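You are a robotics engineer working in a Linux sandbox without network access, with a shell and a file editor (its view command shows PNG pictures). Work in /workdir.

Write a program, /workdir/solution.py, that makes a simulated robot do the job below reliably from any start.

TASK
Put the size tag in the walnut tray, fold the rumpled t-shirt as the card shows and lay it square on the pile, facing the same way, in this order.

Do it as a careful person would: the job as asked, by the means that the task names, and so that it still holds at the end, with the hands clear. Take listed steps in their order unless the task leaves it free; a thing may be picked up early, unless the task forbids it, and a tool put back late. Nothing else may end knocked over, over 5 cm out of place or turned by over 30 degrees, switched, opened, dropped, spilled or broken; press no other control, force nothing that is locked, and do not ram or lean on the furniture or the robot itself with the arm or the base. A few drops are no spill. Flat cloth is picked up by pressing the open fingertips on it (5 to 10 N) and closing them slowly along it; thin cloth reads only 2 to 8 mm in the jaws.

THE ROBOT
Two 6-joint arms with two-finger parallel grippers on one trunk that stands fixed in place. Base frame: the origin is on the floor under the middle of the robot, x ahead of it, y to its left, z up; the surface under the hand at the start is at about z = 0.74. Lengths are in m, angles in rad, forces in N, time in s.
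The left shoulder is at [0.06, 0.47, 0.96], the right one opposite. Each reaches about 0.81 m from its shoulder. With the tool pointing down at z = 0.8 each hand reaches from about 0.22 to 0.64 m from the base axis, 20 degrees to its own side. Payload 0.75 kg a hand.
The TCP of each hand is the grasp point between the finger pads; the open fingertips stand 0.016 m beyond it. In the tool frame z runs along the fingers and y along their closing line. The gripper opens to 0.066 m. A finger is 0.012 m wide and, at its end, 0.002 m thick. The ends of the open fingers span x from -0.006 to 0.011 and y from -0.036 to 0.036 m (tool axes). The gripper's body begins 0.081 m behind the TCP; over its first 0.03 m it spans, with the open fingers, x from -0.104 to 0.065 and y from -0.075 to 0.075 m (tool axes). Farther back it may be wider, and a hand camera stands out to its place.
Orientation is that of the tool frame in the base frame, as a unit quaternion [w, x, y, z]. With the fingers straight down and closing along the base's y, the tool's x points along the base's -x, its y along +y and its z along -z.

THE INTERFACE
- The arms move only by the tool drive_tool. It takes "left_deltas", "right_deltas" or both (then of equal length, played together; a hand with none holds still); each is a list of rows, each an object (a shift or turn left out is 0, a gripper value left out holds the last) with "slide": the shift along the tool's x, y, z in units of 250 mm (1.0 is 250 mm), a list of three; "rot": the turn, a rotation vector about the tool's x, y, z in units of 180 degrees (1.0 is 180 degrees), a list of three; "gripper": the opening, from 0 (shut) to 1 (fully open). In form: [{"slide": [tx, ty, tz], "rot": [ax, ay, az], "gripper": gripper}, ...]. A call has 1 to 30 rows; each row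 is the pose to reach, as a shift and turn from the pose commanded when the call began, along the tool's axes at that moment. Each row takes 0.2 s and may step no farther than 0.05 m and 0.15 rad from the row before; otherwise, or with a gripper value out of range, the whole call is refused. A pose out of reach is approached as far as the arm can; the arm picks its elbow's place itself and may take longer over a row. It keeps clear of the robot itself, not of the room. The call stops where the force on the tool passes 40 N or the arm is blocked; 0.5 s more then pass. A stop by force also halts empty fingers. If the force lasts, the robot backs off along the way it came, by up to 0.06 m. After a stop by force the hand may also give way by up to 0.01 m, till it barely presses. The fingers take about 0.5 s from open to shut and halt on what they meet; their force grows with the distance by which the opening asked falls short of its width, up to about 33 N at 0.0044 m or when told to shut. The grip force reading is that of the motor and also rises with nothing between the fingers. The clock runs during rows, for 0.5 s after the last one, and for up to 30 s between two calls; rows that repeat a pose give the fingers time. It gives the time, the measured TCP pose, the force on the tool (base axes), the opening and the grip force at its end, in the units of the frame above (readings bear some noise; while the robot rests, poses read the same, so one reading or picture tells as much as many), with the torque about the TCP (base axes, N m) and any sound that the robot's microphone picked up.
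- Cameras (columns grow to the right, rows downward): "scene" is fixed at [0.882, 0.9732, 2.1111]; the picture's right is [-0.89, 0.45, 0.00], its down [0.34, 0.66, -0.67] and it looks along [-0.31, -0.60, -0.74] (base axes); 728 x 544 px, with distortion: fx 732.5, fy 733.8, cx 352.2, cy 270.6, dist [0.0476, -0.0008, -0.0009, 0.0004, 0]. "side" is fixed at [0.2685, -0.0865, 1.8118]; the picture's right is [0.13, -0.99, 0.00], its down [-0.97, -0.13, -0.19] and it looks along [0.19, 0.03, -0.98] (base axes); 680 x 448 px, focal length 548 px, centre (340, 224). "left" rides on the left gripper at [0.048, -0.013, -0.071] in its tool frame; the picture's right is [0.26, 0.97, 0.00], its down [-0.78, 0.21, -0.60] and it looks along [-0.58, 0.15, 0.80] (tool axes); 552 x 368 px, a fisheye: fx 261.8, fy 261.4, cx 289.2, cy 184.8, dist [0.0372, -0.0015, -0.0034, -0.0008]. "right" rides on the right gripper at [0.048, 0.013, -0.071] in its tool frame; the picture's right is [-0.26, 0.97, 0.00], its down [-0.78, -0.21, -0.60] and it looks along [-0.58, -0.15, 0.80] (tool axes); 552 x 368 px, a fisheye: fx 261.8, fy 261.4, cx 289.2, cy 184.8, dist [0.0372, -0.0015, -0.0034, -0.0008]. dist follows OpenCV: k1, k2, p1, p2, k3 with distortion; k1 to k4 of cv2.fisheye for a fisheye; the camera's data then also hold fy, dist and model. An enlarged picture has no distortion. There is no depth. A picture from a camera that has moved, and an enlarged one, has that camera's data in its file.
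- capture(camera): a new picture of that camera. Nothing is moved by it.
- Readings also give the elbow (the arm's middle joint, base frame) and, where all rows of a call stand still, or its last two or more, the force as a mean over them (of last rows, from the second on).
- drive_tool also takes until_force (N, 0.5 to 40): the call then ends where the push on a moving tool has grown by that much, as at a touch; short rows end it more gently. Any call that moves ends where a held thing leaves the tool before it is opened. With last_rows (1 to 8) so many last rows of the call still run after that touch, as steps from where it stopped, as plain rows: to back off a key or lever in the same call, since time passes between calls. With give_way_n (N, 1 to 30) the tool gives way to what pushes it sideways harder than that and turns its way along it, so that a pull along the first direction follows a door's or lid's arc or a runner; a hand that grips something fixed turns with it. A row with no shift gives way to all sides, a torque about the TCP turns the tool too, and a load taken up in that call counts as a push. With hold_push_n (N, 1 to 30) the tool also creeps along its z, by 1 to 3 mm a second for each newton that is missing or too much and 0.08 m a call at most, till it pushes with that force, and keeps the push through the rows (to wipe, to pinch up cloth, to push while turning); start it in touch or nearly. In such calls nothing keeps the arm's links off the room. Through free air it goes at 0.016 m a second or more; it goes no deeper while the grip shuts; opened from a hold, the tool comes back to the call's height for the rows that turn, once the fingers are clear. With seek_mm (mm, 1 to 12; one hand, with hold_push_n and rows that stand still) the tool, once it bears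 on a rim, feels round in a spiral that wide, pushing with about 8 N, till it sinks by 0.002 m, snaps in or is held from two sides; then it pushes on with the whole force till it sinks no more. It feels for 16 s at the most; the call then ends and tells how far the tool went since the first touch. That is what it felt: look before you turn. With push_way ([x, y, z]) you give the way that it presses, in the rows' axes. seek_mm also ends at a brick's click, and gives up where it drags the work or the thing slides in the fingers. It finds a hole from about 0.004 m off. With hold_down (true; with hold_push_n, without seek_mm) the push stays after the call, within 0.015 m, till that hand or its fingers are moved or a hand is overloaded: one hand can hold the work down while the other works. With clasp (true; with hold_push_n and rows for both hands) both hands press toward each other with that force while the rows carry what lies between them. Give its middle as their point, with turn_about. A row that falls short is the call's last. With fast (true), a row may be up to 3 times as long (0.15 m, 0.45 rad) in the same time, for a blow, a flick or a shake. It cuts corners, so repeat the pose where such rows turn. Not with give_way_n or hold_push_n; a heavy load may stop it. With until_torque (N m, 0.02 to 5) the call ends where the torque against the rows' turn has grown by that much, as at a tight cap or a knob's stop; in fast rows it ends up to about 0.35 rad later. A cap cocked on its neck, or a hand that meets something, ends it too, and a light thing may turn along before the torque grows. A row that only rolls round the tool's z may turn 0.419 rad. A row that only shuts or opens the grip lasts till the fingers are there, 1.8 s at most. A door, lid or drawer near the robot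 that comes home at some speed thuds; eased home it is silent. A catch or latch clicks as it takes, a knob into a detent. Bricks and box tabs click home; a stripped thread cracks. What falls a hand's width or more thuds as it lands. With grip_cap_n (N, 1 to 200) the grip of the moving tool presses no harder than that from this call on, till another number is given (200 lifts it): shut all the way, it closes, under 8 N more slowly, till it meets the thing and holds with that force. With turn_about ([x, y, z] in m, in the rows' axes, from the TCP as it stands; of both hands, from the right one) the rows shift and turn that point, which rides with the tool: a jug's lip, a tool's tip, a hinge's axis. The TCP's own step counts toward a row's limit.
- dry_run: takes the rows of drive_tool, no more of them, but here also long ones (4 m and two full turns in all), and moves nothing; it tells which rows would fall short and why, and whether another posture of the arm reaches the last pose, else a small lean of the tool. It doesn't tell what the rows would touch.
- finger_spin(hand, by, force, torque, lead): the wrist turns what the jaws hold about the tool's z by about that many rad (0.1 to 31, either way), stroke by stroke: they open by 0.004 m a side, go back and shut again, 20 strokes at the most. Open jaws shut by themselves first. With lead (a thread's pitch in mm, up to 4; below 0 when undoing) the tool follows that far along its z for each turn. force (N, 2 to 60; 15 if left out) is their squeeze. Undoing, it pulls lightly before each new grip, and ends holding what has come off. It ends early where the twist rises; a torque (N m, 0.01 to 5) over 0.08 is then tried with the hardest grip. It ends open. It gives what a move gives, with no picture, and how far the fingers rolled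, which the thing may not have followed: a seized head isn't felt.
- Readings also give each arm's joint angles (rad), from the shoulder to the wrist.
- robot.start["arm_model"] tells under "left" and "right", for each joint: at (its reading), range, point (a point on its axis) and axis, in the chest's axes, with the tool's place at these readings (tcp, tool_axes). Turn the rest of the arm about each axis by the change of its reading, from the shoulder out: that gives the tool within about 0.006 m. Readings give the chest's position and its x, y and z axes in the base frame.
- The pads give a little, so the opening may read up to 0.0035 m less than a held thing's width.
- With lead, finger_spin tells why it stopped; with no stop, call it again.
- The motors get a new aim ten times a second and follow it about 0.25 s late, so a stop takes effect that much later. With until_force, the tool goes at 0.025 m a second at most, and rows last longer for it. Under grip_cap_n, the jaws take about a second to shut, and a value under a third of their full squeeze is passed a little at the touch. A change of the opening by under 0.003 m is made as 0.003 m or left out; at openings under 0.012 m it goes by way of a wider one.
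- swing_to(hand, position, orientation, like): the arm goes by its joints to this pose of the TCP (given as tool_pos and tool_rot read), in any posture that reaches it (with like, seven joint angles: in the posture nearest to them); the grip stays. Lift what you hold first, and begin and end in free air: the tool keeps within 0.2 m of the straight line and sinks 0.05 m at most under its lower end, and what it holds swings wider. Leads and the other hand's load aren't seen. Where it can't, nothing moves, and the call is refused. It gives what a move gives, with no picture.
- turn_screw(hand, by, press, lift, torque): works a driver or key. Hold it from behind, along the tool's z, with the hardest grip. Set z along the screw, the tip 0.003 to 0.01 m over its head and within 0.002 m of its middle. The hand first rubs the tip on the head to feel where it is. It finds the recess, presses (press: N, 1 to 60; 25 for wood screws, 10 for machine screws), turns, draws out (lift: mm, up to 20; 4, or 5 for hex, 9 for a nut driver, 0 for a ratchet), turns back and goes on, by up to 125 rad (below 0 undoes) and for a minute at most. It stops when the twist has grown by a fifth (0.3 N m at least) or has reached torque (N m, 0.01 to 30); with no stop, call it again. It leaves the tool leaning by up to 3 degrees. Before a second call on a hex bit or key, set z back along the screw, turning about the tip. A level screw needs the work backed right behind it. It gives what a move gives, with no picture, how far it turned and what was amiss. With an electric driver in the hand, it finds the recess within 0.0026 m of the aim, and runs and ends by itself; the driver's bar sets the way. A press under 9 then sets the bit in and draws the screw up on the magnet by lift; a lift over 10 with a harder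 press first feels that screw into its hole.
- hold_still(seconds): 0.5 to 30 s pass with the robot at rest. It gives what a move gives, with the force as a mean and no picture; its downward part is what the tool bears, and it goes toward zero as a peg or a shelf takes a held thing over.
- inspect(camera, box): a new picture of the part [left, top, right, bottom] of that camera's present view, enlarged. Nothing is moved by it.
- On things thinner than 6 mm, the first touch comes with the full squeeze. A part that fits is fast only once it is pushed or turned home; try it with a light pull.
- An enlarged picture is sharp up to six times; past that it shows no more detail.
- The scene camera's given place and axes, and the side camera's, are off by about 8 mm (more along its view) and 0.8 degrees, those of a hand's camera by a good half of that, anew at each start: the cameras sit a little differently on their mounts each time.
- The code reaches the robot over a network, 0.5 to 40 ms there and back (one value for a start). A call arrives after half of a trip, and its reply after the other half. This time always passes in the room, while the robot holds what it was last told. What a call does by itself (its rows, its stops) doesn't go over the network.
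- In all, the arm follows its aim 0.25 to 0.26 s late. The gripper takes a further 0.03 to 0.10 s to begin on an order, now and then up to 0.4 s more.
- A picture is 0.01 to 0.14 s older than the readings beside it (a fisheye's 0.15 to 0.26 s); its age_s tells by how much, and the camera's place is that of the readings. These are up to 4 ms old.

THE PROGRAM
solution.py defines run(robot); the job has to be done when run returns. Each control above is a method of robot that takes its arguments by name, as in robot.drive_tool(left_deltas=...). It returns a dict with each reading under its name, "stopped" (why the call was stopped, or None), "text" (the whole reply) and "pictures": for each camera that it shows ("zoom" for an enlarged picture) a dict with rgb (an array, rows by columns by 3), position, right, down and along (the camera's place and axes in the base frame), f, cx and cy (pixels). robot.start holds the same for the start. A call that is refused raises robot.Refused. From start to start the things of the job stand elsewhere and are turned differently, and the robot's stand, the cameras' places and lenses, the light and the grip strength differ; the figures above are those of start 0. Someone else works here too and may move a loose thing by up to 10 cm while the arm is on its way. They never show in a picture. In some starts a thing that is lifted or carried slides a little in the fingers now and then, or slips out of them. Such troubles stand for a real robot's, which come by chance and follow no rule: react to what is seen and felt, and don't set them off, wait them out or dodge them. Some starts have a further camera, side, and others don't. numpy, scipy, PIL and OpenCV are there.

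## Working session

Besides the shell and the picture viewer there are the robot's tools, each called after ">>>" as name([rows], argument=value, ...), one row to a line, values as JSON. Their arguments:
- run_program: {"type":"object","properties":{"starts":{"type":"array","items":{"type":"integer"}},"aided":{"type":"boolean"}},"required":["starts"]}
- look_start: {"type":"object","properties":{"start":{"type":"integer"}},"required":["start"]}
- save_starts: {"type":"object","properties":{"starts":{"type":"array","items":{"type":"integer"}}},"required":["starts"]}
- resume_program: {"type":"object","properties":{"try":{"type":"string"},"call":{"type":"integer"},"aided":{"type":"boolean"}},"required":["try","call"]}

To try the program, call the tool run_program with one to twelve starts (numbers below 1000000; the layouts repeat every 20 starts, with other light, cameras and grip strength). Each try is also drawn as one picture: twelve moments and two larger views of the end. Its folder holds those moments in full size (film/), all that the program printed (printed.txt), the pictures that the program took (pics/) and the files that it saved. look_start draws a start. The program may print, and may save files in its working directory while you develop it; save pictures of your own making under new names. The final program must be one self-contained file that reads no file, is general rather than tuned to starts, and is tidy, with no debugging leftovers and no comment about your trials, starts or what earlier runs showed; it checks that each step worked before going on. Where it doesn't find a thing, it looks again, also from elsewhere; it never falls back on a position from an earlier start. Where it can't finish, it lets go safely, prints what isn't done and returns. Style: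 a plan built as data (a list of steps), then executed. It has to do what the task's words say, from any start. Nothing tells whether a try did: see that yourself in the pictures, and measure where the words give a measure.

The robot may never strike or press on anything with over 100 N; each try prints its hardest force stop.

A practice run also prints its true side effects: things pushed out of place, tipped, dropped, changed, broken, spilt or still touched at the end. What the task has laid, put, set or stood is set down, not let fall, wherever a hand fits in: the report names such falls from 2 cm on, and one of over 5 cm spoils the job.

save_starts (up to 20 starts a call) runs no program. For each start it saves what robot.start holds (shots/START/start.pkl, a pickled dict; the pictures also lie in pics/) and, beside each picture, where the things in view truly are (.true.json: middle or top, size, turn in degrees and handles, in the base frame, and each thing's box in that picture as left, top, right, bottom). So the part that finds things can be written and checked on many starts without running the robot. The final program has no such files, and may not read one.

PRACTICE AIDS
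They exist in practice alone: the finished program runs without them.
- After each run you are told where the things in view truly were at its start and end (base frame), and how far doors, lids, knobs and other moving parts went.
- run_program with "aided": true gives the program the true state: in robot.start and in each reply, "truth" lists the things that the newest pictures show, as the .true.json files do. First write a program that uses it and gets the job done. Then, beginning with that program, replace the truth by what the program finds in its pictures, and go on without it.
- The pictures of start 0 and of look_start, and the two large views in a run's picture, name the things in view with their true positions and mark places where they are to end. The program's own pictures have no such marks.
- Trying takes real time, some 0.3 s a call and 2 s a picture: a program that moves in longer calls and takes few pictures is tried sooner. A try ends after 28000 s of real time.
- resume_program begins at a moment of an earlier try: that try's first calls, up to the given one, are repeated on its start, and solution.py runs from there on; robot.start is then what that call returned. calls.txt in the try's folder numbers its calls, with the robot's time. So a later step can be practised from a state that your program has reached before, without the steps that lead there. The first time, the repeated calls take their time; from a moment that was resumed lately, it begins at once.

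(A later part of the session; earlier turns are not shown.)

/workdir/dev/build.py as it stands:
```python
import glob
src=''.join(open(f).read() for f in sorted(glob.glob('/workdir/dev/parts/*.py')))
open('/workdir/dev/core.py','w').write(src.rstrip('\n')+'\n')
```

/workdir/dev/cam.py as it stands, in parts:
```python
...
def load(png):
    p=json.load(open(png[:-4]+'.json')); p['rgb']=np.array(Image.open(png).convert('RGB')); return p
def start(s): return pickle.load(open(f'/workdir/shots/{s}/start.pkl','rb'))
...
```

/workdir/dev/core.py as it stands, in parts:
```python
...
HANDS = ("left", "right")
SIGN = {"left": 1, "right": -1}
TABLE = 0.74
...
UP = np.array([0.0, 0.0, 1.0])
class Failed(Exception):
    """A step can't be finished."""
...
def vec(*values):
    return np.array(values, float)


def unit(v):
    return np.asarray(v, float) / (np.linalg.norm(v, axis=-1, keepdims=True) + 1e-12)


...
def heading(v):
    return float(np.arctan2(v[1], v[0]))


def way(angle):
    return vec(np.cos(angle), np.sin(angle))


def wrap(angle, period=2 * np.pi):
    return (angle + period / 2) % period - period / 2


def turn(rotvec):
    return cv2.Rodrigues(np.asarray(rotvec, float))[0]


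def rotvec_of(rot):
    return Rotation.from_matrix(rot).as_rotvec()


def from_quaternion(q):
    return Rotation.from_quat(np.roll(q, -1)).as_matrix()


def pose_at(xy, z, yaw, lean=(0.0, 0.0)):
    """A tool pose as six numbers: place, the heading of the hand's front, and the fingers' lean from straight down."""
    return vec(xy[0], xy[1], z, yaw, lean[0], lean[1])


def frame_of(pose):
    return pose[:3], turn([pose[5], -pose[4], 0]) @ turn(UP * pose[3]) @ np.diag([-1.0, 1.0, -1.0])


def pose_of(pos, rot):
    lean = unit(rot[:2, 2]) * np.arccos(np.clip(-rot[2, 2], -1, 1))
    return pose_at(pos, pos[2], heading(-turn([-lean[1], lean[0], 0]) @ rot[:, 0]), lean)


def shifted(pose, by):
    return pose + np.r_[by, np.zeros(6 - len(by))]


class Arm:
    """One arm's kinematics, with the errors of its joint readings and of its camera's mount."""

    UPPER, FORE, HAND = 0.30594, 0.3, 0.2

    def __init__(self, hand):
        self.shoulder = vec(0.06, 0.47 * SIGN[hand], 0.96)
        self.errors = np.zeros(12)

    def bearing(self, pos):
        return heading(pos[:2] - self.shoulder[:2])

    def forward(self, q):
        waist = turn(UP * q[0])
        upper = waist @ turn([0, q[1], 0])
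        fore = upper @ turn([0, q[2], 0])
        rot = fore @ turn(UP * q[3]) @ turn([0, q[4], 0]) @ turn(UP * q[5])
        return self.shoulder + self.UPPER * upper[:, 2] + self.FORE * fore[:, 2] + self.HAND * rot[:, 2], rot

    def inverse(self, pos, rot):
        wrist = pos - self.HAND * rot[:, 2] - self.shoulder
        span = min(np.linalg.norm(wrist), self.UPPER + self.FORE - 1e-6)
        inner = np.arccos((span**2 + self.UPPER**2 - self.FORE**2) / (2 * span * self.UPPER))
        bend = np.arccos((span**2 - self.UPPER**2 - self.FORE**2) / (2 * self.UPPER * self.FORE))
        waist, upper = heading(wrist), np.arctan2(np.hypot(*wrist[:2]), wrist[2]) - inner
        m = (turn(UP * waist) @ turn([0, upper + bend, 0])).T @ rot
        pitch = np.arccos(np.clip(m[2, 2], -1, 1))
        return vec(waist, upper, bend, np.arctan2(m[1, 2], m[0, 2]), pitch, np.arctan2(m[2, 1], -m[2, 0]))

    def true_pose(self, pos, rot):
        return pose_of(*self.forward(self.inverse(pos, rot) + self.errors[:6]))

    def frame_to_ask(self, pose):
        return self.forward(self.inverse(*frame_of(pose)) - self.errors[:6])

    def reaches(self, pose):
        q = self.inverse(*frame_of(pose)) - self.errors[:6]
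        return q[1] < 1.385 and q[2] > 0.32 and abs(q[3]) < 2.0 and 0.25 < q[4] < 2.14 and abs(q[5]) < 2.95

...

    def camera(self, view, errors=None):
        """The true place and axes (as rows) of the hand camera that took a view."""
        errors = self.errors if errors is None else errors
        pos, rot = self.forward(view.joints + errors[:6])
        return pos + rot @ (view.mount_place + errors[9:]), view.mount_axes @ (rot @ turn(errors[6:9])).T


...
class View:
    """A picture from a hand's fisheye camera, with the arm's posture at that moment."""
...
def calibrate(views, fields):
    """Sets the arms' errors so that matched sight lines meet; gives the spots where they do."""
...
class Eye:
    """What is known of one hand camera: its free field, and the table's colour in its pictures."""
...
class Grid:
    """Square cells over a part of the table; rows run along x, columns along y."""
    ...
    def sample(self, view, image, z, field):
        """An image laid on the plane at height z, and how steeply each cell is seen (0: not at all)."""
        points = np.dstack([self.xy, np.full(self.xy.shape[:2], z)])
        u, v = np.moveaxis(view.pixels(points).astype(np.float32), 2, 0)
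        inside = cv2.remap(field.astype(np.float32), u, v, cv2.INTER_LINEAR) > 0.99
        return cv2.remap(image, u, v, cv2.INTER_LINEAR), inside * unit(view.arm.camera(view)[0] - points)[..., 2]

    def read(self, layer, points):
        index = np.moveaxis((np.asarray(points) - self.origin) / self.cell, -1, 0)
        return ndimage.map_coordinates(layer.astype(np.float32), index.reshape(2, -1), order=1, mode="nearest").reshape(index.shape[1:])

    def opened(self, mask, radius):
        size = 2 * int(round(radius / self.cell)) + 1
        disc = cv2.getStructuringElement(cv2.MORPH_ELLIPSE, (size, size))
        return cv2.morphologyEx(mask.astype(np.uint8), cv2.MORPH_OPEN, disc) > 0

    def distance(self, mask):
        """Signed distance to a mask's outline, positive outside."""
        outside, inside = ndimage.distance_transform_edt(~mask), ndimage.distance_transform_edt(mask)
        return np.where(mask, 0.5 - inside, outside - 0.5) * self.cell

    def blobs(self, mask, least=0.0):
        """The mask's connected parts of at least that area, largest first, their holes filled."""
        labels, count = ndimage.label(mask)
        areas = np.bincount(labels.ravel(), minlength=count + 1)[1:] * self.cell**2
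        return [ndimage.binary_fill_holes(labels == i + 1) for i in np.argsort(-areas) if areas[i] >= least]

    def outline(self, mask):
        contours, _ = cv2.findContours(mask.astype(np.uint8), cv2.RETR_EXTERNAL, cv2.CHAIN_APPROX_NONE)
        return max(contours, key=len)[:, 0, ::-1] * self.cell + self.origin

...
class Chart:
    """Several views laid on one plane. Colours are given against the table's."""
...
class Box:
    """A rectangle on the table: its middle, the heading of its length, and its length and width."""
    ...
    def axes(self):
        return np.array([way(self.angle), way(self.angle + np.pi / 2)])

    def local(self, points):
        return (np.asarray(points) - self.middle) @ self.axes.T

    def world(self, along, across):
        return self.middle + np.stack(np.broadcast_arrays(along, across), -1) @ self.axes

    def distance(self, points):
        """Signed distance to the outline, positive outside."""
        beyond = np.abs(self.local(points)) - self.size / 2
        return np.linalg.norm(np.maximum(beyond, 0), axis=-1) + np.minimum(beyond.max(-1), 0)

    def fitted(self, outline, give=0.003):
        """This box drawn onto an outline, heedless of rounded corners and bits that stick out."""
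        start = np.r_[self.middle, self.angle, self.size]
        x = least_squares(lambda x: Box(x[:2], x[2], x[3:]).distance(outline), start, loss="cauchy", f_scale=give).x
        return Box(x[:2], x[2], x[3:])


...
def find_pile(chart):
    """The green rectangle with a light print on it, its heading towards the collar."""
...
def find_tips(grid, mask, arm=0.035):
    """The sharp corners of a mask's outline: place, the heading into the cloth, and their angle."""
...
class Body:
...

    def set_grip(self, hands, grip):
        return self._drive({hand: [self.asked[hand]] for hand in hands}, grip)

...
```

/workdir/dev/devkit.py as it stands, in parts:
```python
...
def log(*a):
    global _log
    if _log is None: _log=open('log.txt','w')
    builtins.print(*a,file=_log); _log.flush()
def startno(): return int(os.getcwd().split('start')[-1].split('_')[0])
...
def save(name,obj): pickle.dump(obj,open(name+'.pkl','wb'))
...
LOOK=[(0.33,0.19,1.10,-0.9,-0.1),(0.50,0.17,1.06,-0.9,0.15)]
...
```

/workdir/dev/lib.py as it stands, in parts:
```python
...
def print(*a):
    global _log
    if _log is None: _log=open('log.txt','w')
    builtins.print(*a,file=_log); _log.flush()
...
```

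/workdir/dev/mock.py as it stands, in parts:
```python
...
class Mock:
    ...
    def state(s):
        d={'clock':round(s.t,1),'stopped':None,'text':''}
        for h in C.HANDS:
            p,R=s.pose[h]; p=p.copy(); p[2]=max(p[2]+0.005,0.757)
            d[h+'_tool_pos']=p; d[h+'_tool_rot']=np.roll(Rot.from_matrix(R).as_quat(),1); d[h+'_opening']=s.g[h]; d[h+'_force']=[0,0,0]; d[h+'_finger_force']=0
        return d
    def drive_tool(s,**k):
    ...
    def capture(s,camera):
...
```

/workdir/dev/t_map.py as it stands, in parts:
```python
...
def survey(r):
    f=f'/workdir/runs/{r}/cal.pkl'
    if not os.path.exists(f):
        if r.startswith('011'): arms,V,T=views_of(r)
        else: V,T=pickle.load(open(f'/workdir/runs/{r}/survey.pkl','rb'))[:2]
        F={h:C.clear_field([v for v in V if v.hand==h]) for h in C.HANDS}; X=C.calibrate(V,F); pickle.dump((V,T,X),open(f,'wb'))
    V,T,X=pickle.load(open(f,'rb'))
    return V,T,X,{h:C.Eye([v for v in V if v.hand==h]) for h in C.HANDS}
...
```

View /workdir/v/a.png

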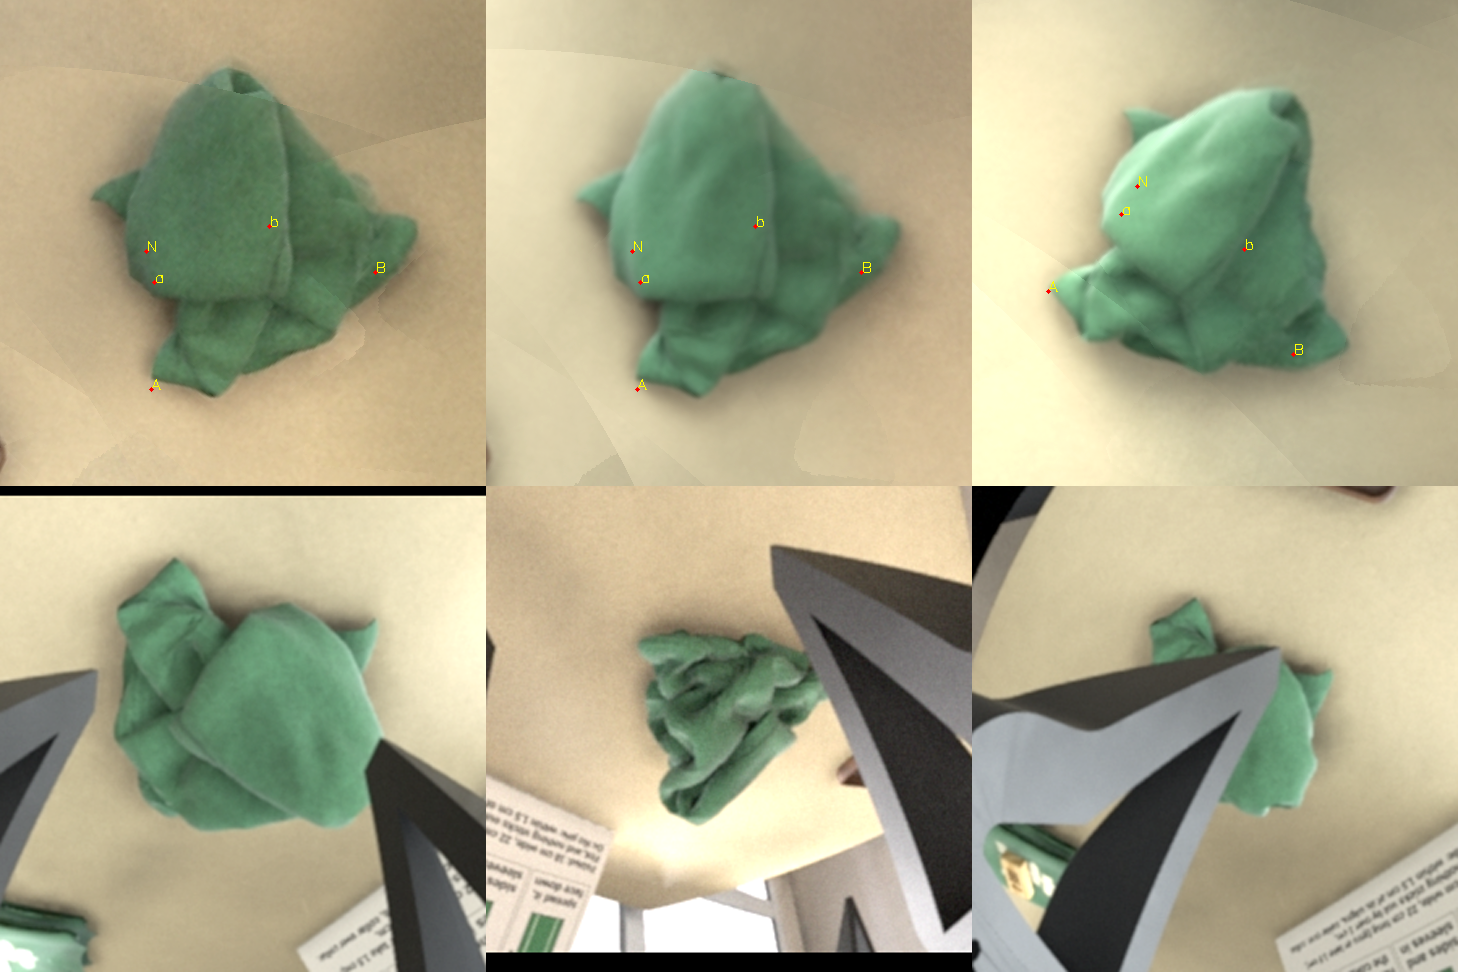

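```bash
cd /workdir/dev; python3 - <<'E'
import re
s=open('parts/10_geometry.py').read()
s=s.replace('''def turn(rotvec):
    return cv2.Rodrigues(np.asarray(rotvec, float))[0]
''','''def turn(rotvec):
    """The rotation matrix of a rotation vector, or one for each row."""
    rotvec = np.asarray(rotvec, float)
    return cv2.Rodrigues(rotvec)[0] if rotvec.ndim == 1 else Rotation.from_rotvec(rotvec).as_matrix()
''')
s=s.replace('''    return pose[:3], turn([pose[5], -pose[4], 0]) @ turn(UP * pose[3]) @ np.diag([-1.0, 1.0, -1.0])
''','''    lean = turn(pose[..., [5, 4, 3]] * [1, -1, 0])
    return pose[..., :3], lean @ turn(pose[..., 3:4] * UP) @ np.diag([-1.0, 1.0, -1.0])
''')
a=s.index('    def inverse'); b=s.index('    def true_pose')
s=s[:a]+'''    def inverse(self, pos, rot):
        x, y, z = (pos - self.HAND * rot[..., 2] - self.shoulder).T
        span = np.minimum(np.sqrt(x * x + y * y + z * z), self.UPPER + self.FORE - 1e-6)
        inner = np.arccos((span**2 + self.UPPER**2 - self.FORE**2) / (2 * span * self.UPPER))
        bend = np.arccos((span**2 - self.UPPER**2 - self.FORE**2) / (2 * self.UPPER * self.FORE))
        waist, upper = np.arctan2(y, x), np.arctan2(np.hypot(x, y), z) - inner
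        m = (turn(np.multiply.outer(-upper - bend, (0, 1, 0))) @ turn(np.multiply.outer(-waist, UP)) @ rot).T
        pitch = np.arccos(np.clip(m[2, 2], -1, 1))
        return np.array([waist, upper, bend, np.arctan2(m[2, 1], m[2, 0]), pitch, np.arctan2(m[1, 2], -m[0, 2])]).T

'''+s[b:]
a=s.index('    def reaches'); b=s.index('    def camera')
s=s[:a]+'''    def reaches(self, poses):
        q = (self.inverse(*frame_of(poses)) - self.errors[:6]).T
        return (q[1] < 1.375) & (q[2] > 0.34) & (abs(q[3]) < 2.0) & (0.25 < q[4]) & (q[4] < 2.12) & (abs(q[5]) < 2.9)

'''+s[b:]
s=s.replace('''def shifted(pose, by):
    return pose + np.r_[by, np.zeros(6 - len(by))]
''','''def shifted(pose, by):
    return pose + np.r_[by, np.zeros(6 - len(by))]


def raised(pose, z):
    return np.r_[pose[:2], z, pose[3:]]


def hand_balls(poses, grip):
    """Balls that cover a hand but for its fingertips: their middles at each pose, and their radii."""
    half = 0.033 * grip
    balls = [(0, k * (half + 0.006), -0.035, 0.018) for k in (1, -1)]
    balls += [(0, k * max(half + 0.017, 0.03), -0.082, 0.026) for k in (1, -1)]
    balls += [(0, 0, -0.08, 0.033), (0, 0, -0.125, 0.04), (0, 0, -0.2, 0.042), (0.048, 0, -0.078, 0.02), (-0.083, 0, -0.107, 0.032)]
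    pos, rot = frame_of(poses)
    return pos[..., None, :] + np.array(balls)[:, :3] @ np.swapaxes(rot, -1, -2), np.array(balls)[:, 3]


def hands_gap(left, right, grip):
    (a, radii), (b, _) = hand_balls(left, grip), hand_balls(right, grip)
    return (np.linalg.norm(a[..., :, None, :] - b[..., None, :, :], axis=-1) - radii - radii[:, None]).min((-1, -2))
''')
open('parts/10_geometry.py','w').write(s)
E
cat > parts/40_body.py <<'E'
# ---------------------------------------------------------------- moving


class Body:
    """Moves both hands through true poses, clear of each other and of the room, and takes their pictures."""

    LEANS = np.mgrid[-22:23, -22:23].reshape(2, -1).T * 0.06
    LEANS = np.pad(LEANS[np.argsort(np.linalg.norm(LEANS, axis=1))], ((0, 0), (4, 0)))

    def __init__(self, robot):
        self.robot, self.state = robot, robot.start
        self.arms = {hand: Arm(hand) for hand in HANDS}
        self.asked = {hand: self.reading(hand) for hand in HANDS}
        self.grips = {hand: 1.0 for hand in HANDS}
        self.unsure = set()
        self.room = {"stand": (Box((-0.2, 0), 0, (0.77, 2)), 0.835), "table": (Box((0, 0), 0, (4, 4)), TABLE)}

    def reading(self, hand):
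        return np.array(self.state[hand + "_tool_pos"], float), from_quaternion(self.state[hand + "_tool_rot"])

    def pose(self, hand):
        return self.arms[hand].true_pose(*self.reading(hand))

    def aim(self, hand):
        return self.arms[hand].true_pose(*self.asked[hand])

    def opening(self, hand):
        return self.state[hand + "_opening"]

    def view(self, hand):
        return View(hand, self.arms[hand], self.robot.capture(camera=hand)["pictures"][hand], *self.reading(hand))

    def clear(self, poses, grip):
        middles, radii = hand_balls(poses, grip)
        gaps = [np.hypot(np.maximum(box.distance(middles[..., :2]), 0), np.maximum(middles[..., 2] - top, 0)) for box, top in self.room.values()]
        return (np.min(gaps, axis=0) > radii + 0.003).all(-1)

    def fits(self, hand, poses, grip):
        return self.arms[hand].reaches(poses) & self.clear(poses, grip)

    def eased(self, hand, pose, grip):
        """The pose with the least further lean that brings it within reach and clear of the room, or None."""
        for leans in np.split(self.LEANS, [1, 120, 600]):
            good = self.fits(hand, pose + leans, grip)
            if good.any():
                return pose + leans[good.argmax()]
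        return None

    def move(self, ways, grip=None, step=0.045, rest=0):
        """Takes each hand through its poses, all in step. False if the robot stopped on the way."""
        rows = [{hand: self.aim(hand) for hand in ways}]
        width = max(self.grips[hand] for hand in ways) if grip is None else grip
        last = rows[0]
        for goals in zip(*ways.values()):
            goals = dict(zip(ways, goals))
            for wanted in self._between(last, goals, step, 0.13):
                rows += self._between(rows[-1], self._settled(wanted, width), 0.047, 0.14)
            last = goals
        rows = rows[1:] + rows[-1:] * rest
        return all(self._drive(rows[i : i + 30], grip) for i in range(0, len(rows), 30))

    def set_grip(self, hands, grip):
        return self._drive([{hand: self.aim(hand) for hand in hands}], grip)

    def _settled(self, wanted, grip):
        """The wanted poses, leaning as far as reach, the room and the other hand make it needful."""
        poses = {hand: wanted[hand] if hand in wanted else self.aim(hand) for hand in HANDS}
        across = np.r_[np.zeros(4), unit(poses["right"][:2] - poses["left"][:2])]
        for lean in np.arange(0, 0.9, 0.06):
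            poses.update({hand: self.eased(hand, pose + SIGN[hand] * lean * across, grip) for hand, pose in wanted.items()})
            if any(pose is None for pose in poses.values()):
                break
            if hands_gap(poses["left"], poses["right"], grip) > 0.008:
                return {hand: poses[hand] for hand in wanted}
        raise Failed("no room or reach for " + " and ".join(f"the {h} hand at {np.round(p[:3], 2)}" for h, p in wanted.items()))

    @staticmethod
    def _between(start, end, step, swing):
        spans = {hand: end[hand] - start[hand] for hand in end}
        count = max(max(np.linalg.norm(s[:3]) / step, (abs(s[3]) + np.linalg.norm(s[4:])) / swing) for s in spans.values())
        count = max(1, int(np.ceil(count)))
        return [{hand: start[hand] + i / count * span for hand, span in spans.items()} for i in range(1, count + 1)]

    def _drive(self, rows, grip):
        calls, ends = {}, {}
        for hand in rows[0]:
            pos, rot = self.asked[hand]
            path = [self.arms[hand].frame_to_ask(row[hand]) for row in rows]
            deltas = [{"slide": (rot.T @ (p - pos) / 0.25).tolist(), "rot": (rotvec_of(rot.T @ r) / np.pi).tolist()} for p, r in path]
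            calls[hand + "_deltas"] = deltas if grip is None else [dict(delta, gripper=float(grip)) for delta in deltas]
            ends[hand] = path[-1]
            self.grips[hand] = self.grips[hand] if grip is None else grip
        self.state = self.robot.drive_tool(**calls)
        astray = any(np.linalg.norm(self.reading(hand)[0] - end[0]) > 0.035 for hand, end in ends.items())
        if self.state["stopped"] or astray:
            self.asked.update({hand: self.reading(hand) for hand in ends})
            self.unsure.update(ends)
            return False
        self.asked.update(ends)
        return True

    def realign(self):
        """After a stop, makes the robot's commanded pose the one that is reckoned with here."""
        while self.unsure:
            hand = self.unsure.pop()
            pos, rot = self.asked[hand]
            quaternion = np.roll(Rotation.from_matrix(rot).as_quat(), 1)
            like = list(self.state[hand + "_joint angles"])
            self.state = self.robot.swing_to(hand=hand, position=pos.tolist(), orientation=quaternion.tolist(), like=like)


def mirrored(hand, x, y, z, yaw, lean, middle=0.0):
    """A pose given for the left hand, or its mirror image about y = middle for the right one."""
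    s = SIGN[hand]
    return pose_at((x, middle + s * y), z, s * yaw, lean * way(s * yaw))


SURVEY = [
    (0.28, 0.14, 1.03, -0.4, -0.15),
    (0.40, 0.15, 1.08, -0.9, 0.0),
    (0.52, 0.14, 1.02, -0.5, 0.45),
    (0.40, 0.17, 0.95, -1.2, 0.1),
    (0.46, 0.30, 1.03, -0.9, 0.0),
    (0.44, 0.44, 1.08, 0.0, -0.05),
    (0.33, 0.36, 0.96, 0.3, 0.0),
    (0.26, 0.44, 1.08, -0.1, -0.25),
    (0.30, 0.28, 1.10, -0.7, -0.35),
]


E
cat > parts/50_cloth.py <<'E'
# ---------------------------------------------------------------- handling cloth


def level_poses(body, hand, xy, z, ridge, grip):
    """Poses with both fingertips on a surface about xy, and how far each is from upright and from closing across ridge."""
    bearing = body.arms[hand].bearing(xy)
    yaw, lean = (a.ravel() for a in np.meshgrid(bearing + np.arange(-1.7, 1.71, 0.1), np.arange(-0.4, 0.9, 0.04)))
    ahead = np.c_[np.cos(yaw), np.sin(yaw)]
    height = z + 0.016 * np.cos(lean) + 0.006 * np.abs(np.sin(lean))
    poses = np.c_[xy - 0.016 * np.sin(lean)[:, None] * ahead, height, yaw, lean[:, None] * ahead]
    good = body.fits(hand, poses, grip) & body.arms[hand].reaches(shifted(poses, -0.012 * UP))
    cost = np.abs(wrap(yaw - ridge, np.pi)) + 0.5 * np.abs(lean - 0.06) + 0.1 * np.abs(yaw - bearing)
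    return poses[good], cost[good]


def pinch_poses(body, spots, z, grip):
    """The best poses for pinching at each hand's spot (place, heading of the ridge to be raised), or None."""
    options = {hand: level_poses(body, hand, xy, z, ridge, grip) for hand, (xy, ridge) in spots.items()}
    if any(len(cost) == 0 for _, cost in options.values()):
        return None
    if len(spots) == 1:
        return {hand: poses[cost.argmin()] for hand, (poses, cost) in options.items()}
    (left, left_cost), (right, right_cost) = options["left"], options["right"]
    order = np.argsort(left_cost[:, None] ** 2 + right_cost**2, axis=None)[:60000]
    for chunk in np.array_split(order, 1 + len(order) // 1500):
        i, j = np.divmod(chunk, len(right))
        good = hands_gap(left[i], right[j], grip) > 0.016
        if good.any():
            return {"left": left[i[good.argmax()]], "right": right[j[good.argmax()]]}
    return None


def press_down(body, poses, grip):
    """Lowers the open fingertips from just above their poses until each hand bears on the surface."""
    body.move({h: [shifted(p, 0.04 * UP), shifted(p, 0.024 * UP), shifted(p, 0.008 * UP)] for h, p in poses.items()}, grip)
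    goals = {h: shifted(p, body.aim(h)[:3] - body.pose(h)[:3] - 0.002 * UP) for h, p in poses.items()}
    for _ in range(4):
        before = {h: body.pose(h)[2] - body.aim(h)[2] for h in goals}
        if not body.nudge(goals):
            return
        lag = {h: body.pose(h)[2] - body.aim(h)[2] - before[h] for h in goals}
        TRACE("press", {h: (body.pose(h)[:3] - poses[h][:3], round(float(lag[h]), 4), body.state[h + "_force"]) for h in goals})
        goals = {h: shifted(body.aim(h), -0.004 * UP) for h in goals if lag[h] < 0.0028}
        if not goals:
            return


def pinch(body, spots, z=TABLE, grip=0.5, over=0.86):
    """Pinches the cloth at each hand's spot. True if every hand then holds some."""
    poses = pinch_poses(body, spots, z, grip)
    if poses is None:
        raise Failed("the cloth lies out of reach")
    TRACE("poses", poses)
    body.move({h: [raised(p, over)] for h, p in poses.items()}, grip)
    press_down(body, poses, grip)
    for _ in range(3):
        if body.set_grip(list(spots), 0.0) and all(body.opening(h) < 0.02 for h in spots):
            break
    TRACE("pinch", body.state["clock"], {h: (body.opening(h), body.pose(h)[:3] - poses[h][:3]) for h in spots})
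    return holding(body, spots)


def holding(body, hands):
    return all(body.opening(h) > 0.0007 for h in hands)


def let_go(body, hands, grip=0.45):
    body.set_grip(hands, grip)
    ways = {}
    for hand in hands:
        back = shifted(body.aim(hand), -0.03 * frame_of(body.aim(hand))[1][:, 2])
        ways[hand] = [back, shifted(back, 0.08 * UP)]
    body.move(ways)


def TRACE(*a):
    pass


E
python3 - <<'E'
s=open('/workdir/dev/parts/40_body.py').read()
s=s.replace('''    def set_grip(self''','''    def nudge(self, poses, step=0.007):
        """A short, slow move straight to these poses, for working in touch."""
        return self._drive(self._between({hand: self.aim(hand) for hand in poses}, poses, step, 0.13), None)

    def set_grip(self''')
open('/workdir/dev/parts/40_body.py','w').write(s)
E
python3 build.py; cat > t_plan.py <<'E'
import core as C, numpy as np, time, types
from core import *
np.set_printoptions(precision=3,suppress=True,linewidth=200)
def body():
    st={}
    for h in HANDS:
        p,R=frame_of(mirrored(h,0.3,0.3,1.05,0,0)); st[h+'_tool_pos']=p; st[h+'_tool_rot']=np.roll(Rotation.from_matrix(R).as_quat(),1)
    return Body(types.SimpleNamespace(start=st))
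if __name__=='__main__':
    a=Arm('left'); p=pose_at((0.4,0.2),0.8,-0.3,(0.2,-0.3)); q=a.inverse(*frame_of(p)); print(pose_of(*a.forward(q))-p, a.inverse(*frame_of(np.array([p,p])))-q)
    b=body()
    for name,sp in dict(hem=[((0.26,0.07),1.57),((0.26,-0.07),1.57)],hemy=[((0.26,0.07),0),((0.26,-0.07),0)],mid=[((0.45,0.07),1.57),((0.45,-0.07),1.57)],far=[((0.64,0.07),1.57),((0.64,-0.07),1.57)],far2=[((0.66,0.07),1.57),((0.66,-0.07),1.57)],
      heap=[((0.408,0.186),-1.9),((0.369,0.013),1.16)],side=[((0.56,0.22),0),((0.27,0.14),0)],side2=[((0.56,0.22),0),((0.25,0.14),0)],xline=[((0.48,0.0),0),((0.34,0.0),0)],AH=[((0.48,0.175),-1.57),((0.39,0.145),-1.2)]).items():
        t=time.time(); P=pinch_poses(b,dict(zip(HANDS,[(np.array(x),r) for x,r in sp])),TABLE,0.5); print(name,round(time.time()-t,2),P)
    t=time.time(); print(b.eased('left',pose_at((0.66,0.07),0.78,-0.6),0),time.time()-t)
E
python3 t_plan.py
```

```text
[-0.  0. -0. -0. -0.  0.] [[ 0.  0. -0.  0.  0. -0.]
 [ 0.  0. -0.  0.  0. -0.]]
hem 0.06 {'left': array([ 0.26 ,  0.076,  0.757, -1.607, -0.015, -0.4  ]), 'right': array([ 0.26 , -0.076,  0.757,  1.607, -0.015,  0.4  ])}
hemy 0.04 {'left': array([ 0.259,  0.07 ,  0.756, -0.007,  0.04 , -0.   ]), 'right': array([ 0.259, -0.07 ,  0.756,  0.007,  0.04 ,  0.   ])}
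mid 0.16 {'left': array([ 0.45 ,  0.076,  0.757, -1.598, -0.011, -0.4  ]), 'right': array([ 0.45 , -0.076,  0.757,  1.598, -0.011,  0.4  ])}
far 0.02 {'left': array([ 0.634,  0.08 ,  0.755, -1.004,  0.43 , -0.675]), 'right': array([ 0.634, -0.08 ,  0.755,  1.004,  0.43 ,  0.675])}
far2 0.01 {'left': array([ 0.651,  0.079,  0.755, -0.788,  0.621, -0.624]), 'right': array([ 0.651, -0.079,  0.755,  0.788,  0.621,  0.624])}
heap 0.05 {'left': array([ 0.408,  0.187,  0.756, -1.884, -0.025, -0.076]), 'right': array([0.366, 0.007, 0.757, 1.102, 0.181, 0.357])}
side 0.02 {'left': array([0.559, 0.22 , 0.756, 0.036, 0.08 , 0.003]), 'right': array([0.266, 0.137, 0.757, 0.739, 0.236, 0.216])}
side2 0.02 {'left': array([0.559, 0.22 , 0.756, 0.036, 0.08 , 0.003]), 'right': array([ 0.254,  0.134,  0.757,  2.169, -0.27 ,  0.397])}
xline 0.03 {'left': array([ 0.475,  0.   ,  0.757, -0.042,  0.32 , -0.013]), 'right': array([ 0.331, -0.   ,  0.757,  0.034,  0.6  ,  0.02 ])}
AH 0.02 {'left': array([ 0.48 ,  0.176,  0.756, -1.612, -0.003, -0.08 ]), 'right': array([ 0.39 ,  0.134,  0.755,  1.578, -0.006,  0.8  ])}
[ 0.66  0.07  0.78 -0.6   0.6  -0.48] 0.00448918342590332
```

```bash
cd /workdir/dev; cat > t_look.py <<'E'
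from t_map import *
from core import *
import copy
S=[survey(r) for r in ['015_start13','015_start11','015_start26','015_start8']]
g=Grid((0.2,0.74),(-0.28,0.281),0.01)
def cover(rows):
    out=[]
    for V,T,X,eyes in S:
        st=[]
        for row in rows:
            for h in HANDS:
                v=copy.copy([v for v in V if v.hand==h][0]); v.joints=v.arm.inverse(*v.arm.frame_to_ask(mirrored(h,*row)))
                st.append(g.sample(v,v.rgb,0.745,eyes[h].field)[1])
        out.append(np.sort(st,0)[-2:])
    o=np.array(out); return np.percentile(o[:,1],0.3)+o[:,1].mean()+0.5*np.percentile(o[:,0],10),o
rng=np.random.default_rng(0); best=np.array([(0.33,0.19,1.10,-0.9,-0.1),(0.50,0.17,1.06,-0.9,0.15)]); b,o=cover(best); print(b,o[:,1].min(),o[:,1].mean())
A=Arm('left')
for it in range(500):
    c=best+rng.normal(size=(2,5))*[0.02,0.02,0.01,0.2,0.08]*rng.choice([0.4,1]); c[:,2]=np.clip(c[:,2],1.0,1.09); c[:,1]=np.maximum(c[:,1],0.14)
    if not all(A.reaches(mirrored('left',*r)+d) for r in c for d in (0,np.r_[0.02,-0.03,0,0,0,0])) or abs(c[0,3]-c[1,3])+abs(c[0,4]-c[1,4])>0.6: continue
    if min(hands_gap(mirrored('left',*r),mirrored('right',*r),1) for r in c)<0.04: continue
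    s,oo=cover(c)
    if s>b: b,best,o=s,c,oo
print(b,np.round(best,2),o[:,1].min(),o[:,1].mean(),np.percentile(o[:,0],10))
E
time python3 t_look.py
```

```text
1.7817883519688968 0.0 0.9123572651233087
1.9993069887214605 [[ 0.33  0.16  1.09 -1.74 -0.21]
 [ 0.44  0.15  1.09 -1.55  0.2 ]] 0.7324722724345369 0.9146737789045863 0.6746598737566887
real	0m8.233s
user	0m8.001s
sys	0m0.420s
```

```bash
cd /workdir/dev; python3 - <<'E'
s=open('devkit.py').read()
s=s[:s.index('LOOK=')]+'''LOOK=[(0.33,0.16,1.09,-1.65,-0.2),(0.45,0.15,1.09,-1.55,0.2)]
def perp(d): return vec(-d[1],d[0])
class X:
    """experiment bench"""
    def __init__(s,r):
        s.r=r; s.b=Body(r); s.n=0; s.y0=0.0
    def survey(s):
        b=s.b; V=[]
        for row in SURVEY:
            b.move({h:[mirrored(h,*row)] for h in HANDS},grip=1,rest=1); V+=[b.view(h) for h in HANDS]
        s.eyes={h:Eye([v for v in V if v.hand==h]) for h in HANDS}
        P=calibrate(V,{h:s.eyes[h].field for h in HANDS}); save('cal',(V,dict(s.r.T),P)); s.V=V
        g=Grid((0.12,0.9),(-0.72,0.6),0.003); ch=Chart(g,V,s.eyes,0.742); s.pile=find_pile(ch); b.room['pile']=(s.pile,0.785)
        bare=ch.seen&(np.abs(ch.blue)<0.1)&(np.abs(ch.green)<0.1); col=np.abs(g.xy[0,:,1])<0.3
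        s.edge=g.xy[np.argmax(bare[:,col].mean(1)>0.7),0,0]; log('edge',s.edge,'t',b.state['clock'])
    def cloth(s,V,z=0.744,foot=False):
        g=Grid((0.14,0.82),(s.y0-0.4,s.y0+0.4)); ch=Chart(g,V,s.eyes,z)
        return g,g.blobs(g.opened((ch.footprint if foot else ch.cloth)&(s.pile.distance(g.xy)>0.008),0.002))[0]
    def look(s,name,poses=LOOK,z=0.744):
        b=s.b; V=[]; rows=poses if b.aim('left')[0]+b.aim('right')[0]<0.8 else poses[::-1]
        for row in rows:
            if not b.move({h:[mirrored(h,*row,s.y0)] for h in HANDS},grip=1,rest=1): b.move({h:[mirrored(h,*row,s.y0)] for h in HANDS},grip=1,rest=1)
            if b.unsure: log('realign',{h:b.pose(h)-b.aim(h) for h in HANDS}); b.realign(); log('   after',{h:b.pose(h)-b.aim(h) for h in HANDS})
            V+=[b.view(h) for h in HANDS]
        s.n+=1; t=s.r.T.get('shirt'); save(f'look{s.n}_{name}',(V,dict(s.r.T))); s.V=V
        if t: log('==',name,'t',b.state['clock'],'own',t['own_corners'],'neck',t['neck'],'open',t['lies_open'],'top',t['top_z'])
        s.g,s.m=s.cloth(V,z); s.o=s.g.outline(s.m)
    def marks(s):
        t=s.r.T['shirt']; oc=np.array(t['own_corners'])[:,:2]; n=np.array(t['neck'][:2]); hem=(oc[0]+oc[1])/2
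        return oc,n,Box(hem,heading(n-hem),(1,1))
    def hang(s,end,angle,w,L,z=TABLE,yaw=None,lean=0.3,drag=0.0,endlean=None,first=None):
        """lifts what both hands hold and lays it down; the hands' line is across angle, they travel along d=way(angle)*sign(L)"""
        b=s.b; d=way(angle)*np.sign(L); L=abs(L); n=way(angle+np.pi/2); W={}
        rows=[(0.9*L+drag,L+0.06),(0.9*L+drag,L-0.01),(0.68*L+drag*0.7,0.62*L+0.01),(0.29*L,0.19*L+0.012),(0.146*L,0.035),(0,0.018)]
        mid=np.mean([b.aim(h)[:2] for h in HANDS],0); top=end-rows[0][0]*d; half=(mid+top)/2; half[0]=max(half[0],0.34)
        a0=heading(b.aim('left')[:2]-b.aim('right')[:2])-np.pi/2; a0=angle+wrap(a0-angle); w0=np.linalg.norm(b.aim('left')[:2]-b.aim('right')[:2])/2
        for h in HANDS:
            k=SIGN[h]; p=b.aim(h); yw=p[3]+angle-a0 if yaw is None else angle-k*yaw; ln=-k*n*lean
            W[h]=[raised(p,0.83)]
            for f,xy,zz in ((0.5,(mid+half)/2,0.74+0.6*L+0.03),(1,half,z+L+0.06)):
                a=a0+f*(angle-a0); W[h].append(pose_at(xy+k*(w0+f*(w-w0))*way(a+np.pi/2),max(zz,0.84),p[3]+f*(yw-p[3]),p[4:]+f*(lean*-k*way(a+np.pi/2)-p[4:])))
            W[h]+=[pose_at(end-back*d+k*w*n,z+up,yw,ln-(0 if endlean is None else endlean*d*max(0,1-back/(0.6*L)))) for back,up in rows]
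        ok=b.move(W); log('hung',ok,[b.opening(h) for h in HANDS],{h:b.pose(h)-W[h][-1] for h in HANDS})
    def tips(s):
        g,m=s.cloth(s.V,foot=True); return [t for t in find_tips(g,m) if t[2]<1.8]
    def pair_of(s,tips): return max(((l,r) for l in tips for r in tips if l[0][1]-r[0][1]>0.08),key=lambda p:p[0][0][1]-p[1][0][1]-1.5*(p[0][0][0]+p[1][0][0]))
    def pass1(s,xh):
        l,r=s.pair_of(s.tips()); pinch(s.b,{h:(t[0]+0.012*way(t[1]),t[1]) for h,t in zip(HANDS,(l,r))},grip=0.55,over=0.88)
        s.hang(vec(xh,s.y0),0,0.155,-0.41,yaw=0.8); let_go(s.b,HANDS)
    def pass1_horn(s):
        tips=s.tips(); oc,n,F=s.marks(); A=min(tips,key=lambda t:np.linalg.norm(t[0]-oc[1])); H=min(tips,key=lambda t:np.linalg.norm(t[0]-n)); log('A,H',A,H)
        pinch(s.b,{h:(t[0]+0.011*way(t[1]),t[1]) for h,t in zip(HANDS,(H,A))},grip=0.45,over=0.9)
        s.hang(vec(0.6,s.y0+0.05),0,0.17,0.36,yaw=0.6); let_go(s.b,HANDS)
    def side_pass(s):
        oc,n,F=s.marks(); pinch(s.b,{'left':(oc[2]+F.axes.T@[-0.008,-0.014],F.angle-1.3),'right':(oc[1]+F.axes.T@[0.012,-0.012],F.angle-0.8)})
        s.hang(vec(0.6,s.y0+0.04),0,0.155,0.36,yaw=0.6); let_go(s.b,HANDS)
    def shoulders(s,xh,a):
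        b=s.b; oc,n,F=s.marks(); F=Box(n,F.angle,(1,1)); L=F.local(s.g.xy[s.m]); sp={}; back=[]
        for h in HANDS:
            top=L[:,0]>-0.12; ac=min(a,(L[top,1]*SIGN[h]).max()-0.02); al=L[np.abs(L[:,1]-SIGN[h]*ac)<0.003,0].max()-0.015
            sp[h]=(F.world(al,SIGN[h]*ac),F.angle-1.9*SIGN[h]); back.append((al,ac))
        al,ac=np.array(back).T; w=(np.hypot(ac,0.6*al).mean()); log('shoulder',al,ac,w); pinch(b,sp)
        s.hang(vec(xh+0.41+al.mean()*0.8,s.y0),0,w,0.41+al.mean()*0.6,yaw=0.9,lean=0.2,drag=0.025); let_go(b,HANDS)
    def hem_pass(s,xh,away,corners=True,f=0.0925):
        b=s.b; oc,n,F=s.marks(); c=oc[[0,1]] if away else oc[[1,0]]; sp={}
        for h,p,q in zip(HANDS,c,c[::-1]):
            near=s.g.xy[s.m&(np.linalg.norm(s.g.xy-p,axis=2)<0.04)]; u=unit(near.mean(0)-p); sp[h]=(p+0.016*u,heading(u))
        pinch(b,sp,grip=0.45); k=1 if away else -1
        s.hang(vec(xh-0.014*k,s.y0),0,0.142,0.41*k,yaw=0.8,drag=0.015)
        if corners:
            W={h:[np.r_[xh-0.018*k,s.y0+SIGN[h]*(0.103+0.039*np.cos(t)),0.76+0.035*np.sin(t),b.aim(h)[3:]] for t in np.linspace(0,np.pi,5)[1:]] for h in HANDS}
            b.move(W,step=0.025); log('corners',{h:b.pose(h)-W[h][-1] for h in HANDS})
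        let_go(b,HANDS,0.4)
    def frame(s):
        oc,n,F=s.marks(); L=F.local(s.o); F=Box(F.world(np.percentile(L[np.abs(L[:,1])<0.06,0],15),0),F.angle,(1,1)); return F
    def arc(s,h,to,height,z=0.764,n=6):
        a=s.b.aim(h); p=s.b.pose(h)[:2]
        return [pose_at(p+(to-p)*(1-np.cos(t))/2,0.757+(z-0.757)*t/np.pi+height*np.sin(t),a[3],a[4:]) for t in np.linspace(0,np.pi,n+1)[1:]]
    def sleeve_spot(s,F,k,where):
        L=F.local(s.o)*[1,k]; up=L[L[:,0]>0.2]
        if where=='tip': return up[np.argmax(up[:,1]+0.3*up[:,0])]+[-0.008,-0.016]
        return vec(where,L[np.abs(L[:,0]-where)<0.004,1].max()-0.014)
    def park(s,h): s.b.move({h:[mirrored(h,0.42,0.26,0.93,-0.8,0.1,s.y0)]})
    def sleeves(s,where,f=0.0925):
        b=s.b; F=s.frame()
        for h in HANDS:
            k=SIGN[F.axes[1,1]>0 and h or HANDS[h=='left']]; p=s.sleeve_spot(F,k,where); log('sleeve',h,p)
            pinch(b,{h:(F.world(p[0],k*p[1]),F.angle-0.3*k)},grip=0.45); y=2*f+0.012-(p[1]-0.015)
            W={h:s.arc(h,F.world(p[0],k*y),0.35*(p[1]-y))}; b.move(W,step=0.035); log('laid',b.pose(h)-W[h][-1],b.opening(h)); let_go(b,[h],0.4); s.park(h)
    def side(s,F,h,f=0.0925):
        b=s.b; k=SIGN[h]; o=HANDS[h=='left']; L=F.local(s.o)*[1,k]; corner=L[np.argmax(L[:,1]-L[:,0])]
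        P={o:corner+[0.02,-0.011],h:s.sleeve_spot(F,k,0.3)}; log('side',h,P)
        pinch(b,{n:(F.world(p[0],k*p[1]),F.angle) for n,p in P.items()},grip=0.42); W={}
        for n,p in P.items():
            y=2*f+0.012-(p[1]-0.014); W[n]=s.arc(n,F.world(p[0],k*y),max(0.035,0.35*(p[1]-y)))
        b.move(W,step=0.035); log('laid',{n:b.pose(n)-W[n][-1] for n in W},[b.opening(n) for n in W]); let_go(b,HANDS,0.4)
    def strip(s):
        oc,n,F=s.marks(); B=Box(s.g.xy[s.m].mean(0),F.angle,(0.4,0.185)).fitted(s.o); return B
    def hem(s,total=0.212,sweep=0.015):
        b=s.b; B=s.strip(); L=B.local(s.o); lo=-B.size[0]/2; hi=L[:,0].max(); log('strip',B.middle,np.degrees(B.angle),B.size,hi-lo)
        k=np.sign(B.axes[1,1]); w=0.068
        for inset in (0.014,0.022,0.03,0.04):
            sp={h:(B.world(lo+inset,k*SIGN[h]*w),B.angle+np.pi/2) for h in HANDS}
            if pinch_poses(b,sp,TABLE,0.45): break
        pinch(b,sp,grip=0.45); end=2*(hi-total)-lo-0.014-(inset+0.015)
        W={h:s.arc(h,B.world(end,k*SIGN[h]*w),0.115,0.772,8) for h in HANDS}
        b.move(W,step=0.04); log('laid',inset,{n:b.pose(n)-W[n][-1] for n in W},[b.opening(n) for n in W])
        b.set_grip(HANDS,0.3); b.move({h:[shifted(b.aim(h),np.r_[sweep*B.axes[0],0.004])] for h in HANDS}); let_go(b,HANDS,0.3)
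    def packet(s):
        oc,n,F=s.marks(); c=s.g.xy[s.m].mean(0); B=Box(c,heading(n-c),(0.21,0.185)).fitted(s.o); log('packet',B.middle,np.degrees(B.angle),B.size,np.ptp(B.local(s.o),axis=0)); return B
    def turn(s,end,angle,sign,swap=False,inset=0.008,grip=0.55):
        b=s.b; B=s.packet(); w=B.size[1]/2-0.02; P=[B.world(-B.size[0]/2+inset,k*w) for k in (1,-1)]
        P.sort(key=lambda p:p[0] if swap else -p[1]); pinch(b,{h:(p,B.angle+np.pi/2) for h,p in zip(HANDS,P)},grip=grip,over=0.87)
        s.hang(np.array(end),angle,w+0.002,0.21*sign,drag=0.025,endlean=0.45,lean=0.4); let_go(b,HANDS,0.4)
    def single(s,mode):
        b=s.b; B=s.packet(); t=s.r.T['top']; c=np.array(t['centre'][:2]); Q=Box(c,np.radians(t['yaw_deg'] if 'yaw_deg' in t else np.degrees(s.pile.angle)-90)+np.pi/2,(0.229,0.189)); Q=Box(c,s.pile.angle,(0.229,0.189)); h='right'; b.room.pop('pile')
        b.move({'left':[mirrored('left',0.4,0.3,1.05,-1.2,0.2)]})
        if mode=='lift':
            pinch(b,{h:(B.world(-B.size[0]/2+0.008,0),B.angle+np.pi/2)},grip=0.55); a=b.aim(h); yw=a[3]+wrap(Q.angle-B.angle)
            W=[raised(a,0.85),pose_at(B.middle,1.03,a[3])]+[pose_at(Q.world(al,0),0.782+up,yw) for al,up in ((0.1,0.26),(0.1,0.2),(0.05,0.14),(-0.045,0.052),(-0.075,0.035),(-0.105,0.02))]
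        else:
            loc=vec(0,-1) if mode=='side' else vec(1,-1); p=loc*(B.size/2-0.012); pinch(b,{h:(B.world(*p),B.angle+(0 if mode=='side' else 0.8))},grip=0.55); a=b.aim(h); yw=a[3]+wrap(Q.angle-B.angle); e=Q.world(*p); u=unit(e-a[:2])
            W=[pose_at(a[:2]+0.03*u,0.82,a[3],a[4:]),pose_at(a[:2]+0.07*u,0.845,a[3],a[4:]),pose_at(e-0.06*u,0.845,yw),pose_at(e,0.802,yw)]
        b.move({h:W},step=0.035); let_go(b,[h],0.4); V=[]
        for d in ((-0.1,0.02,0.0),(0.0,-0.05,1.2)):
            b.move({h:[pose_at(c+d[:2],1.06,d[2])]},grip=1,rest=1); V.append(b.view(h))
        s.n+=1; save(f'pile{s.n}_{mode}',(V,dict(s.r.T)))
    def pile_truth(s,name):
        b=s.b; c=np.array(s.r.T['top']['centre'][:2]); b.move({'right':[pose_at(c+[-0.08,-0.03],1.02,0.3)]},grip=1,rest=1); v=b.view('right'); s.n+=1; save(f'pile{s.n}_{name}',([v],dict(s.r.T)))
        T=s.r.T; log(name,b.state['clock'],{k:(T[k]['centre'],turned(T[k])) for k in ('top','bottom','size tag')}); return Box(T['bottom']['centre'][:2],np.radians(turned(T['bottom']))+np.pi/2,(0.222,0.185))
    def push(s,B,side,shift,spin=0.0,lean=0.3,z=0.009):
        b=s.b; h='right'; nrm=-vec(*side)@B.axes; depth=np.abs(side)@B.size/2; u=unit(shift); c=B.middle-u*depth/(u@nrm); face=heading(nrm); ln=lean*nrm
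        if abs(wrap(face-b.arms[h].bearing(c)))>2.5: face=wrap(face+np.pi); ln=ln*0
        tips=lambda p,zz,f=0: pose_at(p-0.016*ln,TABLE+0.016+zz,face+f*spin,ln)
        b.move({h:[tips(c-0.04*nrm,0.1),tips(c-0.035*nrm,0.03),tips(c-0.03*nrm,z)]},grip=1); err=b.aim(h)[:3]-b.pose(h)[:3]; log(' err',err)
        rot=lambda f: turn(UP*spin*f)[:2,:2]
        W=[shifted(tips(B.middle+f*np.array(shift)+rot(f)@(c-0.006*nrm-B.middle),z,f),err*[0,0,1]) for f in np.linspace(0,1,5)]
        b.move({h:W},step=0.025); log(' pushed to',B.middle+shift,np.degrees(B.angle+spin)-90,b.pose(h)-b.aim(h),b.state['right_force'])
        a=b.aim(h); b.move({h:[shifted(a,-0.025*nrm),raised(shifted(a,-0.03*nrm),0.88)]})
    def press_drag(s,xy,z,shift,depth):
        b=s.b; h='right'; P=pinch_poses(b,{h:(xy,1.57)},z,1); b.move({h:[raised(P[h],0.88)]},grip=1); press_down(b,P,1); a=shifted(b.aim(h),-depth*UP)
        b.nudge({h:a}); log(' force',b.state['right_force']); b.move({h:[shifted(a,shift)]},step=0.02); log(' dragged',shift,b.pose(h)-b.aim(h),b.state['right_force']); b.move({h:[raised(b.aim(h),0.9)]})
def turned(t): return [v for k,v in t.items() if 'deg' in k or 'turn' in k or 'yaw' in k][0]
'''
open('devkit.py','w').write(s)
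E
cat > ../solution.py <<'E'
import sys; sys.path.insert(0,'/workdir/dev')
from devkit import *
@guarded
def run(r):
    K=startno(); x=X(r); x.survey(); x.y0=0.03 if K%20==11 else 0.0; xh=max(0.26,x.edge+0.015)
    plan={8:'F1 lift',28:'F2 side',48:'N1 corner',13:'F1 side',33:'F2 lift',53:'N2 lift',9:'F1 corner',29:'N1 side',11:'N1 lift',31:'N2 side',16:'P a',2:'P b'}[K]; log(plan); kind,mode=plan.split()
    if kind=='P':
        x.b.room.pop('pile'); x.b.move({'left':[mirrored('left',0.4,0.4,1.05,0,0)]}); B=x.pile_truth('start'); ln=0.3 if mode=='a' else 0.0
        d=(0.14 if K==16 else 0.05)
        x.push(B,(0,-1),B.axes.T@[-0.3*d,d],lean=ln); B=x.pile_truth('left')
        x.push(B,(1,0),B.axes.T@[-0.05,0],lean=ln); B=x.pile_truth('near')
        x.push(B,(0,1),B.axes.T@[0.03,-0.1],spin=0.2,lean=0.3); B=x.pile_truth('right+spin')
        x.push(B,(-1,0),B.axes.T@[0.04,0],lean=0.15); B=x.pile_truth('far')
        x.press_drag(B.world(0.06,0.0),0.779,vec(0,0.05),0.002); B=x.pile_truth('drag')
        x.push(B,(0,-1),B.axes.T@[-0.03,0.04],lean=0.3); B=x.pile_truth('slant')
        return
    if kind[0]=='F':
        x.pass1(xh+0.02); x.look('pass1'); x.shoulders(xh,0.125); x.look('shoulders')
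        if kind=='F1': x.hem_pass(xh,False); x.look('hempass'); x.sleeves('tip' if K!=13 else 0.285); x.look('strip')
        else: F=x.frame(); x.side(F,'left'); x.side(F,'right'); x.look('strip')
        x.hem(); x.look('hem',z=0.752)
        x.turn((0.43,x.y0+0.0),-np.pi/2,1); x.look('turn1',z=0.752); x.turn((xh+0.03,x.y0),0,-1,swap=True); x.look('turn2',z=0.752)
    else:
        if kind=='N1': x.pass1_horn(); x.look('horn')
        else: x.pass1(xh+0.02); x.look('pass1'); x.side_pass(); x.look('sidepass')
        x.hem_pass(min(0.69,x.edge+0.44),True); x.look('hempass'); x.sleeves('tip' if K%40<20 else 0.285); x.look('strip')
        x.hem(); x.look('hem',z=0.752); x.turn((xh+0.03,x.y0),0,-1); x.look('turn',z=0.752)
    x.single(mode)
E
python3 - <<'E'
import pickle,sys; sys.path.insert(0,'/workdir/dev')
import core
V,T,P=pickle.load(open('/workdir/runs/015_start13/cal.pkl','rb')); print(T['top'],T['shirt'])
E
```

```text
{'name': 'folded green t-shirt', 'centre': [0.419, -0.367, 0.771], 'size': [0.189, 0.229, 0.021], 'yaw': -72.0, 'tilt': 0, 'foot_top_z': [0.761, 0.782]} {'name': 'rumpled green t-shirt', 'centre': [0.482, 0.085, 0.773], 'corners': [[0.367, 0.11, 0.751], [0.488, -0.033, 0.752], [0.563, 0.097, 0.81], [0.505, 0.194, 0.745]], 'top_z': 0.843, 'own_corners': [[0.461, -0.008, 0.742], [0.379, 0.149, 0.745], [0.454, 0.147, 0.741], [0.493, 0.066, 0.741]], 'lies_open': 0.18, 'neck': [0.476, 0.152, 0.742]}
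```

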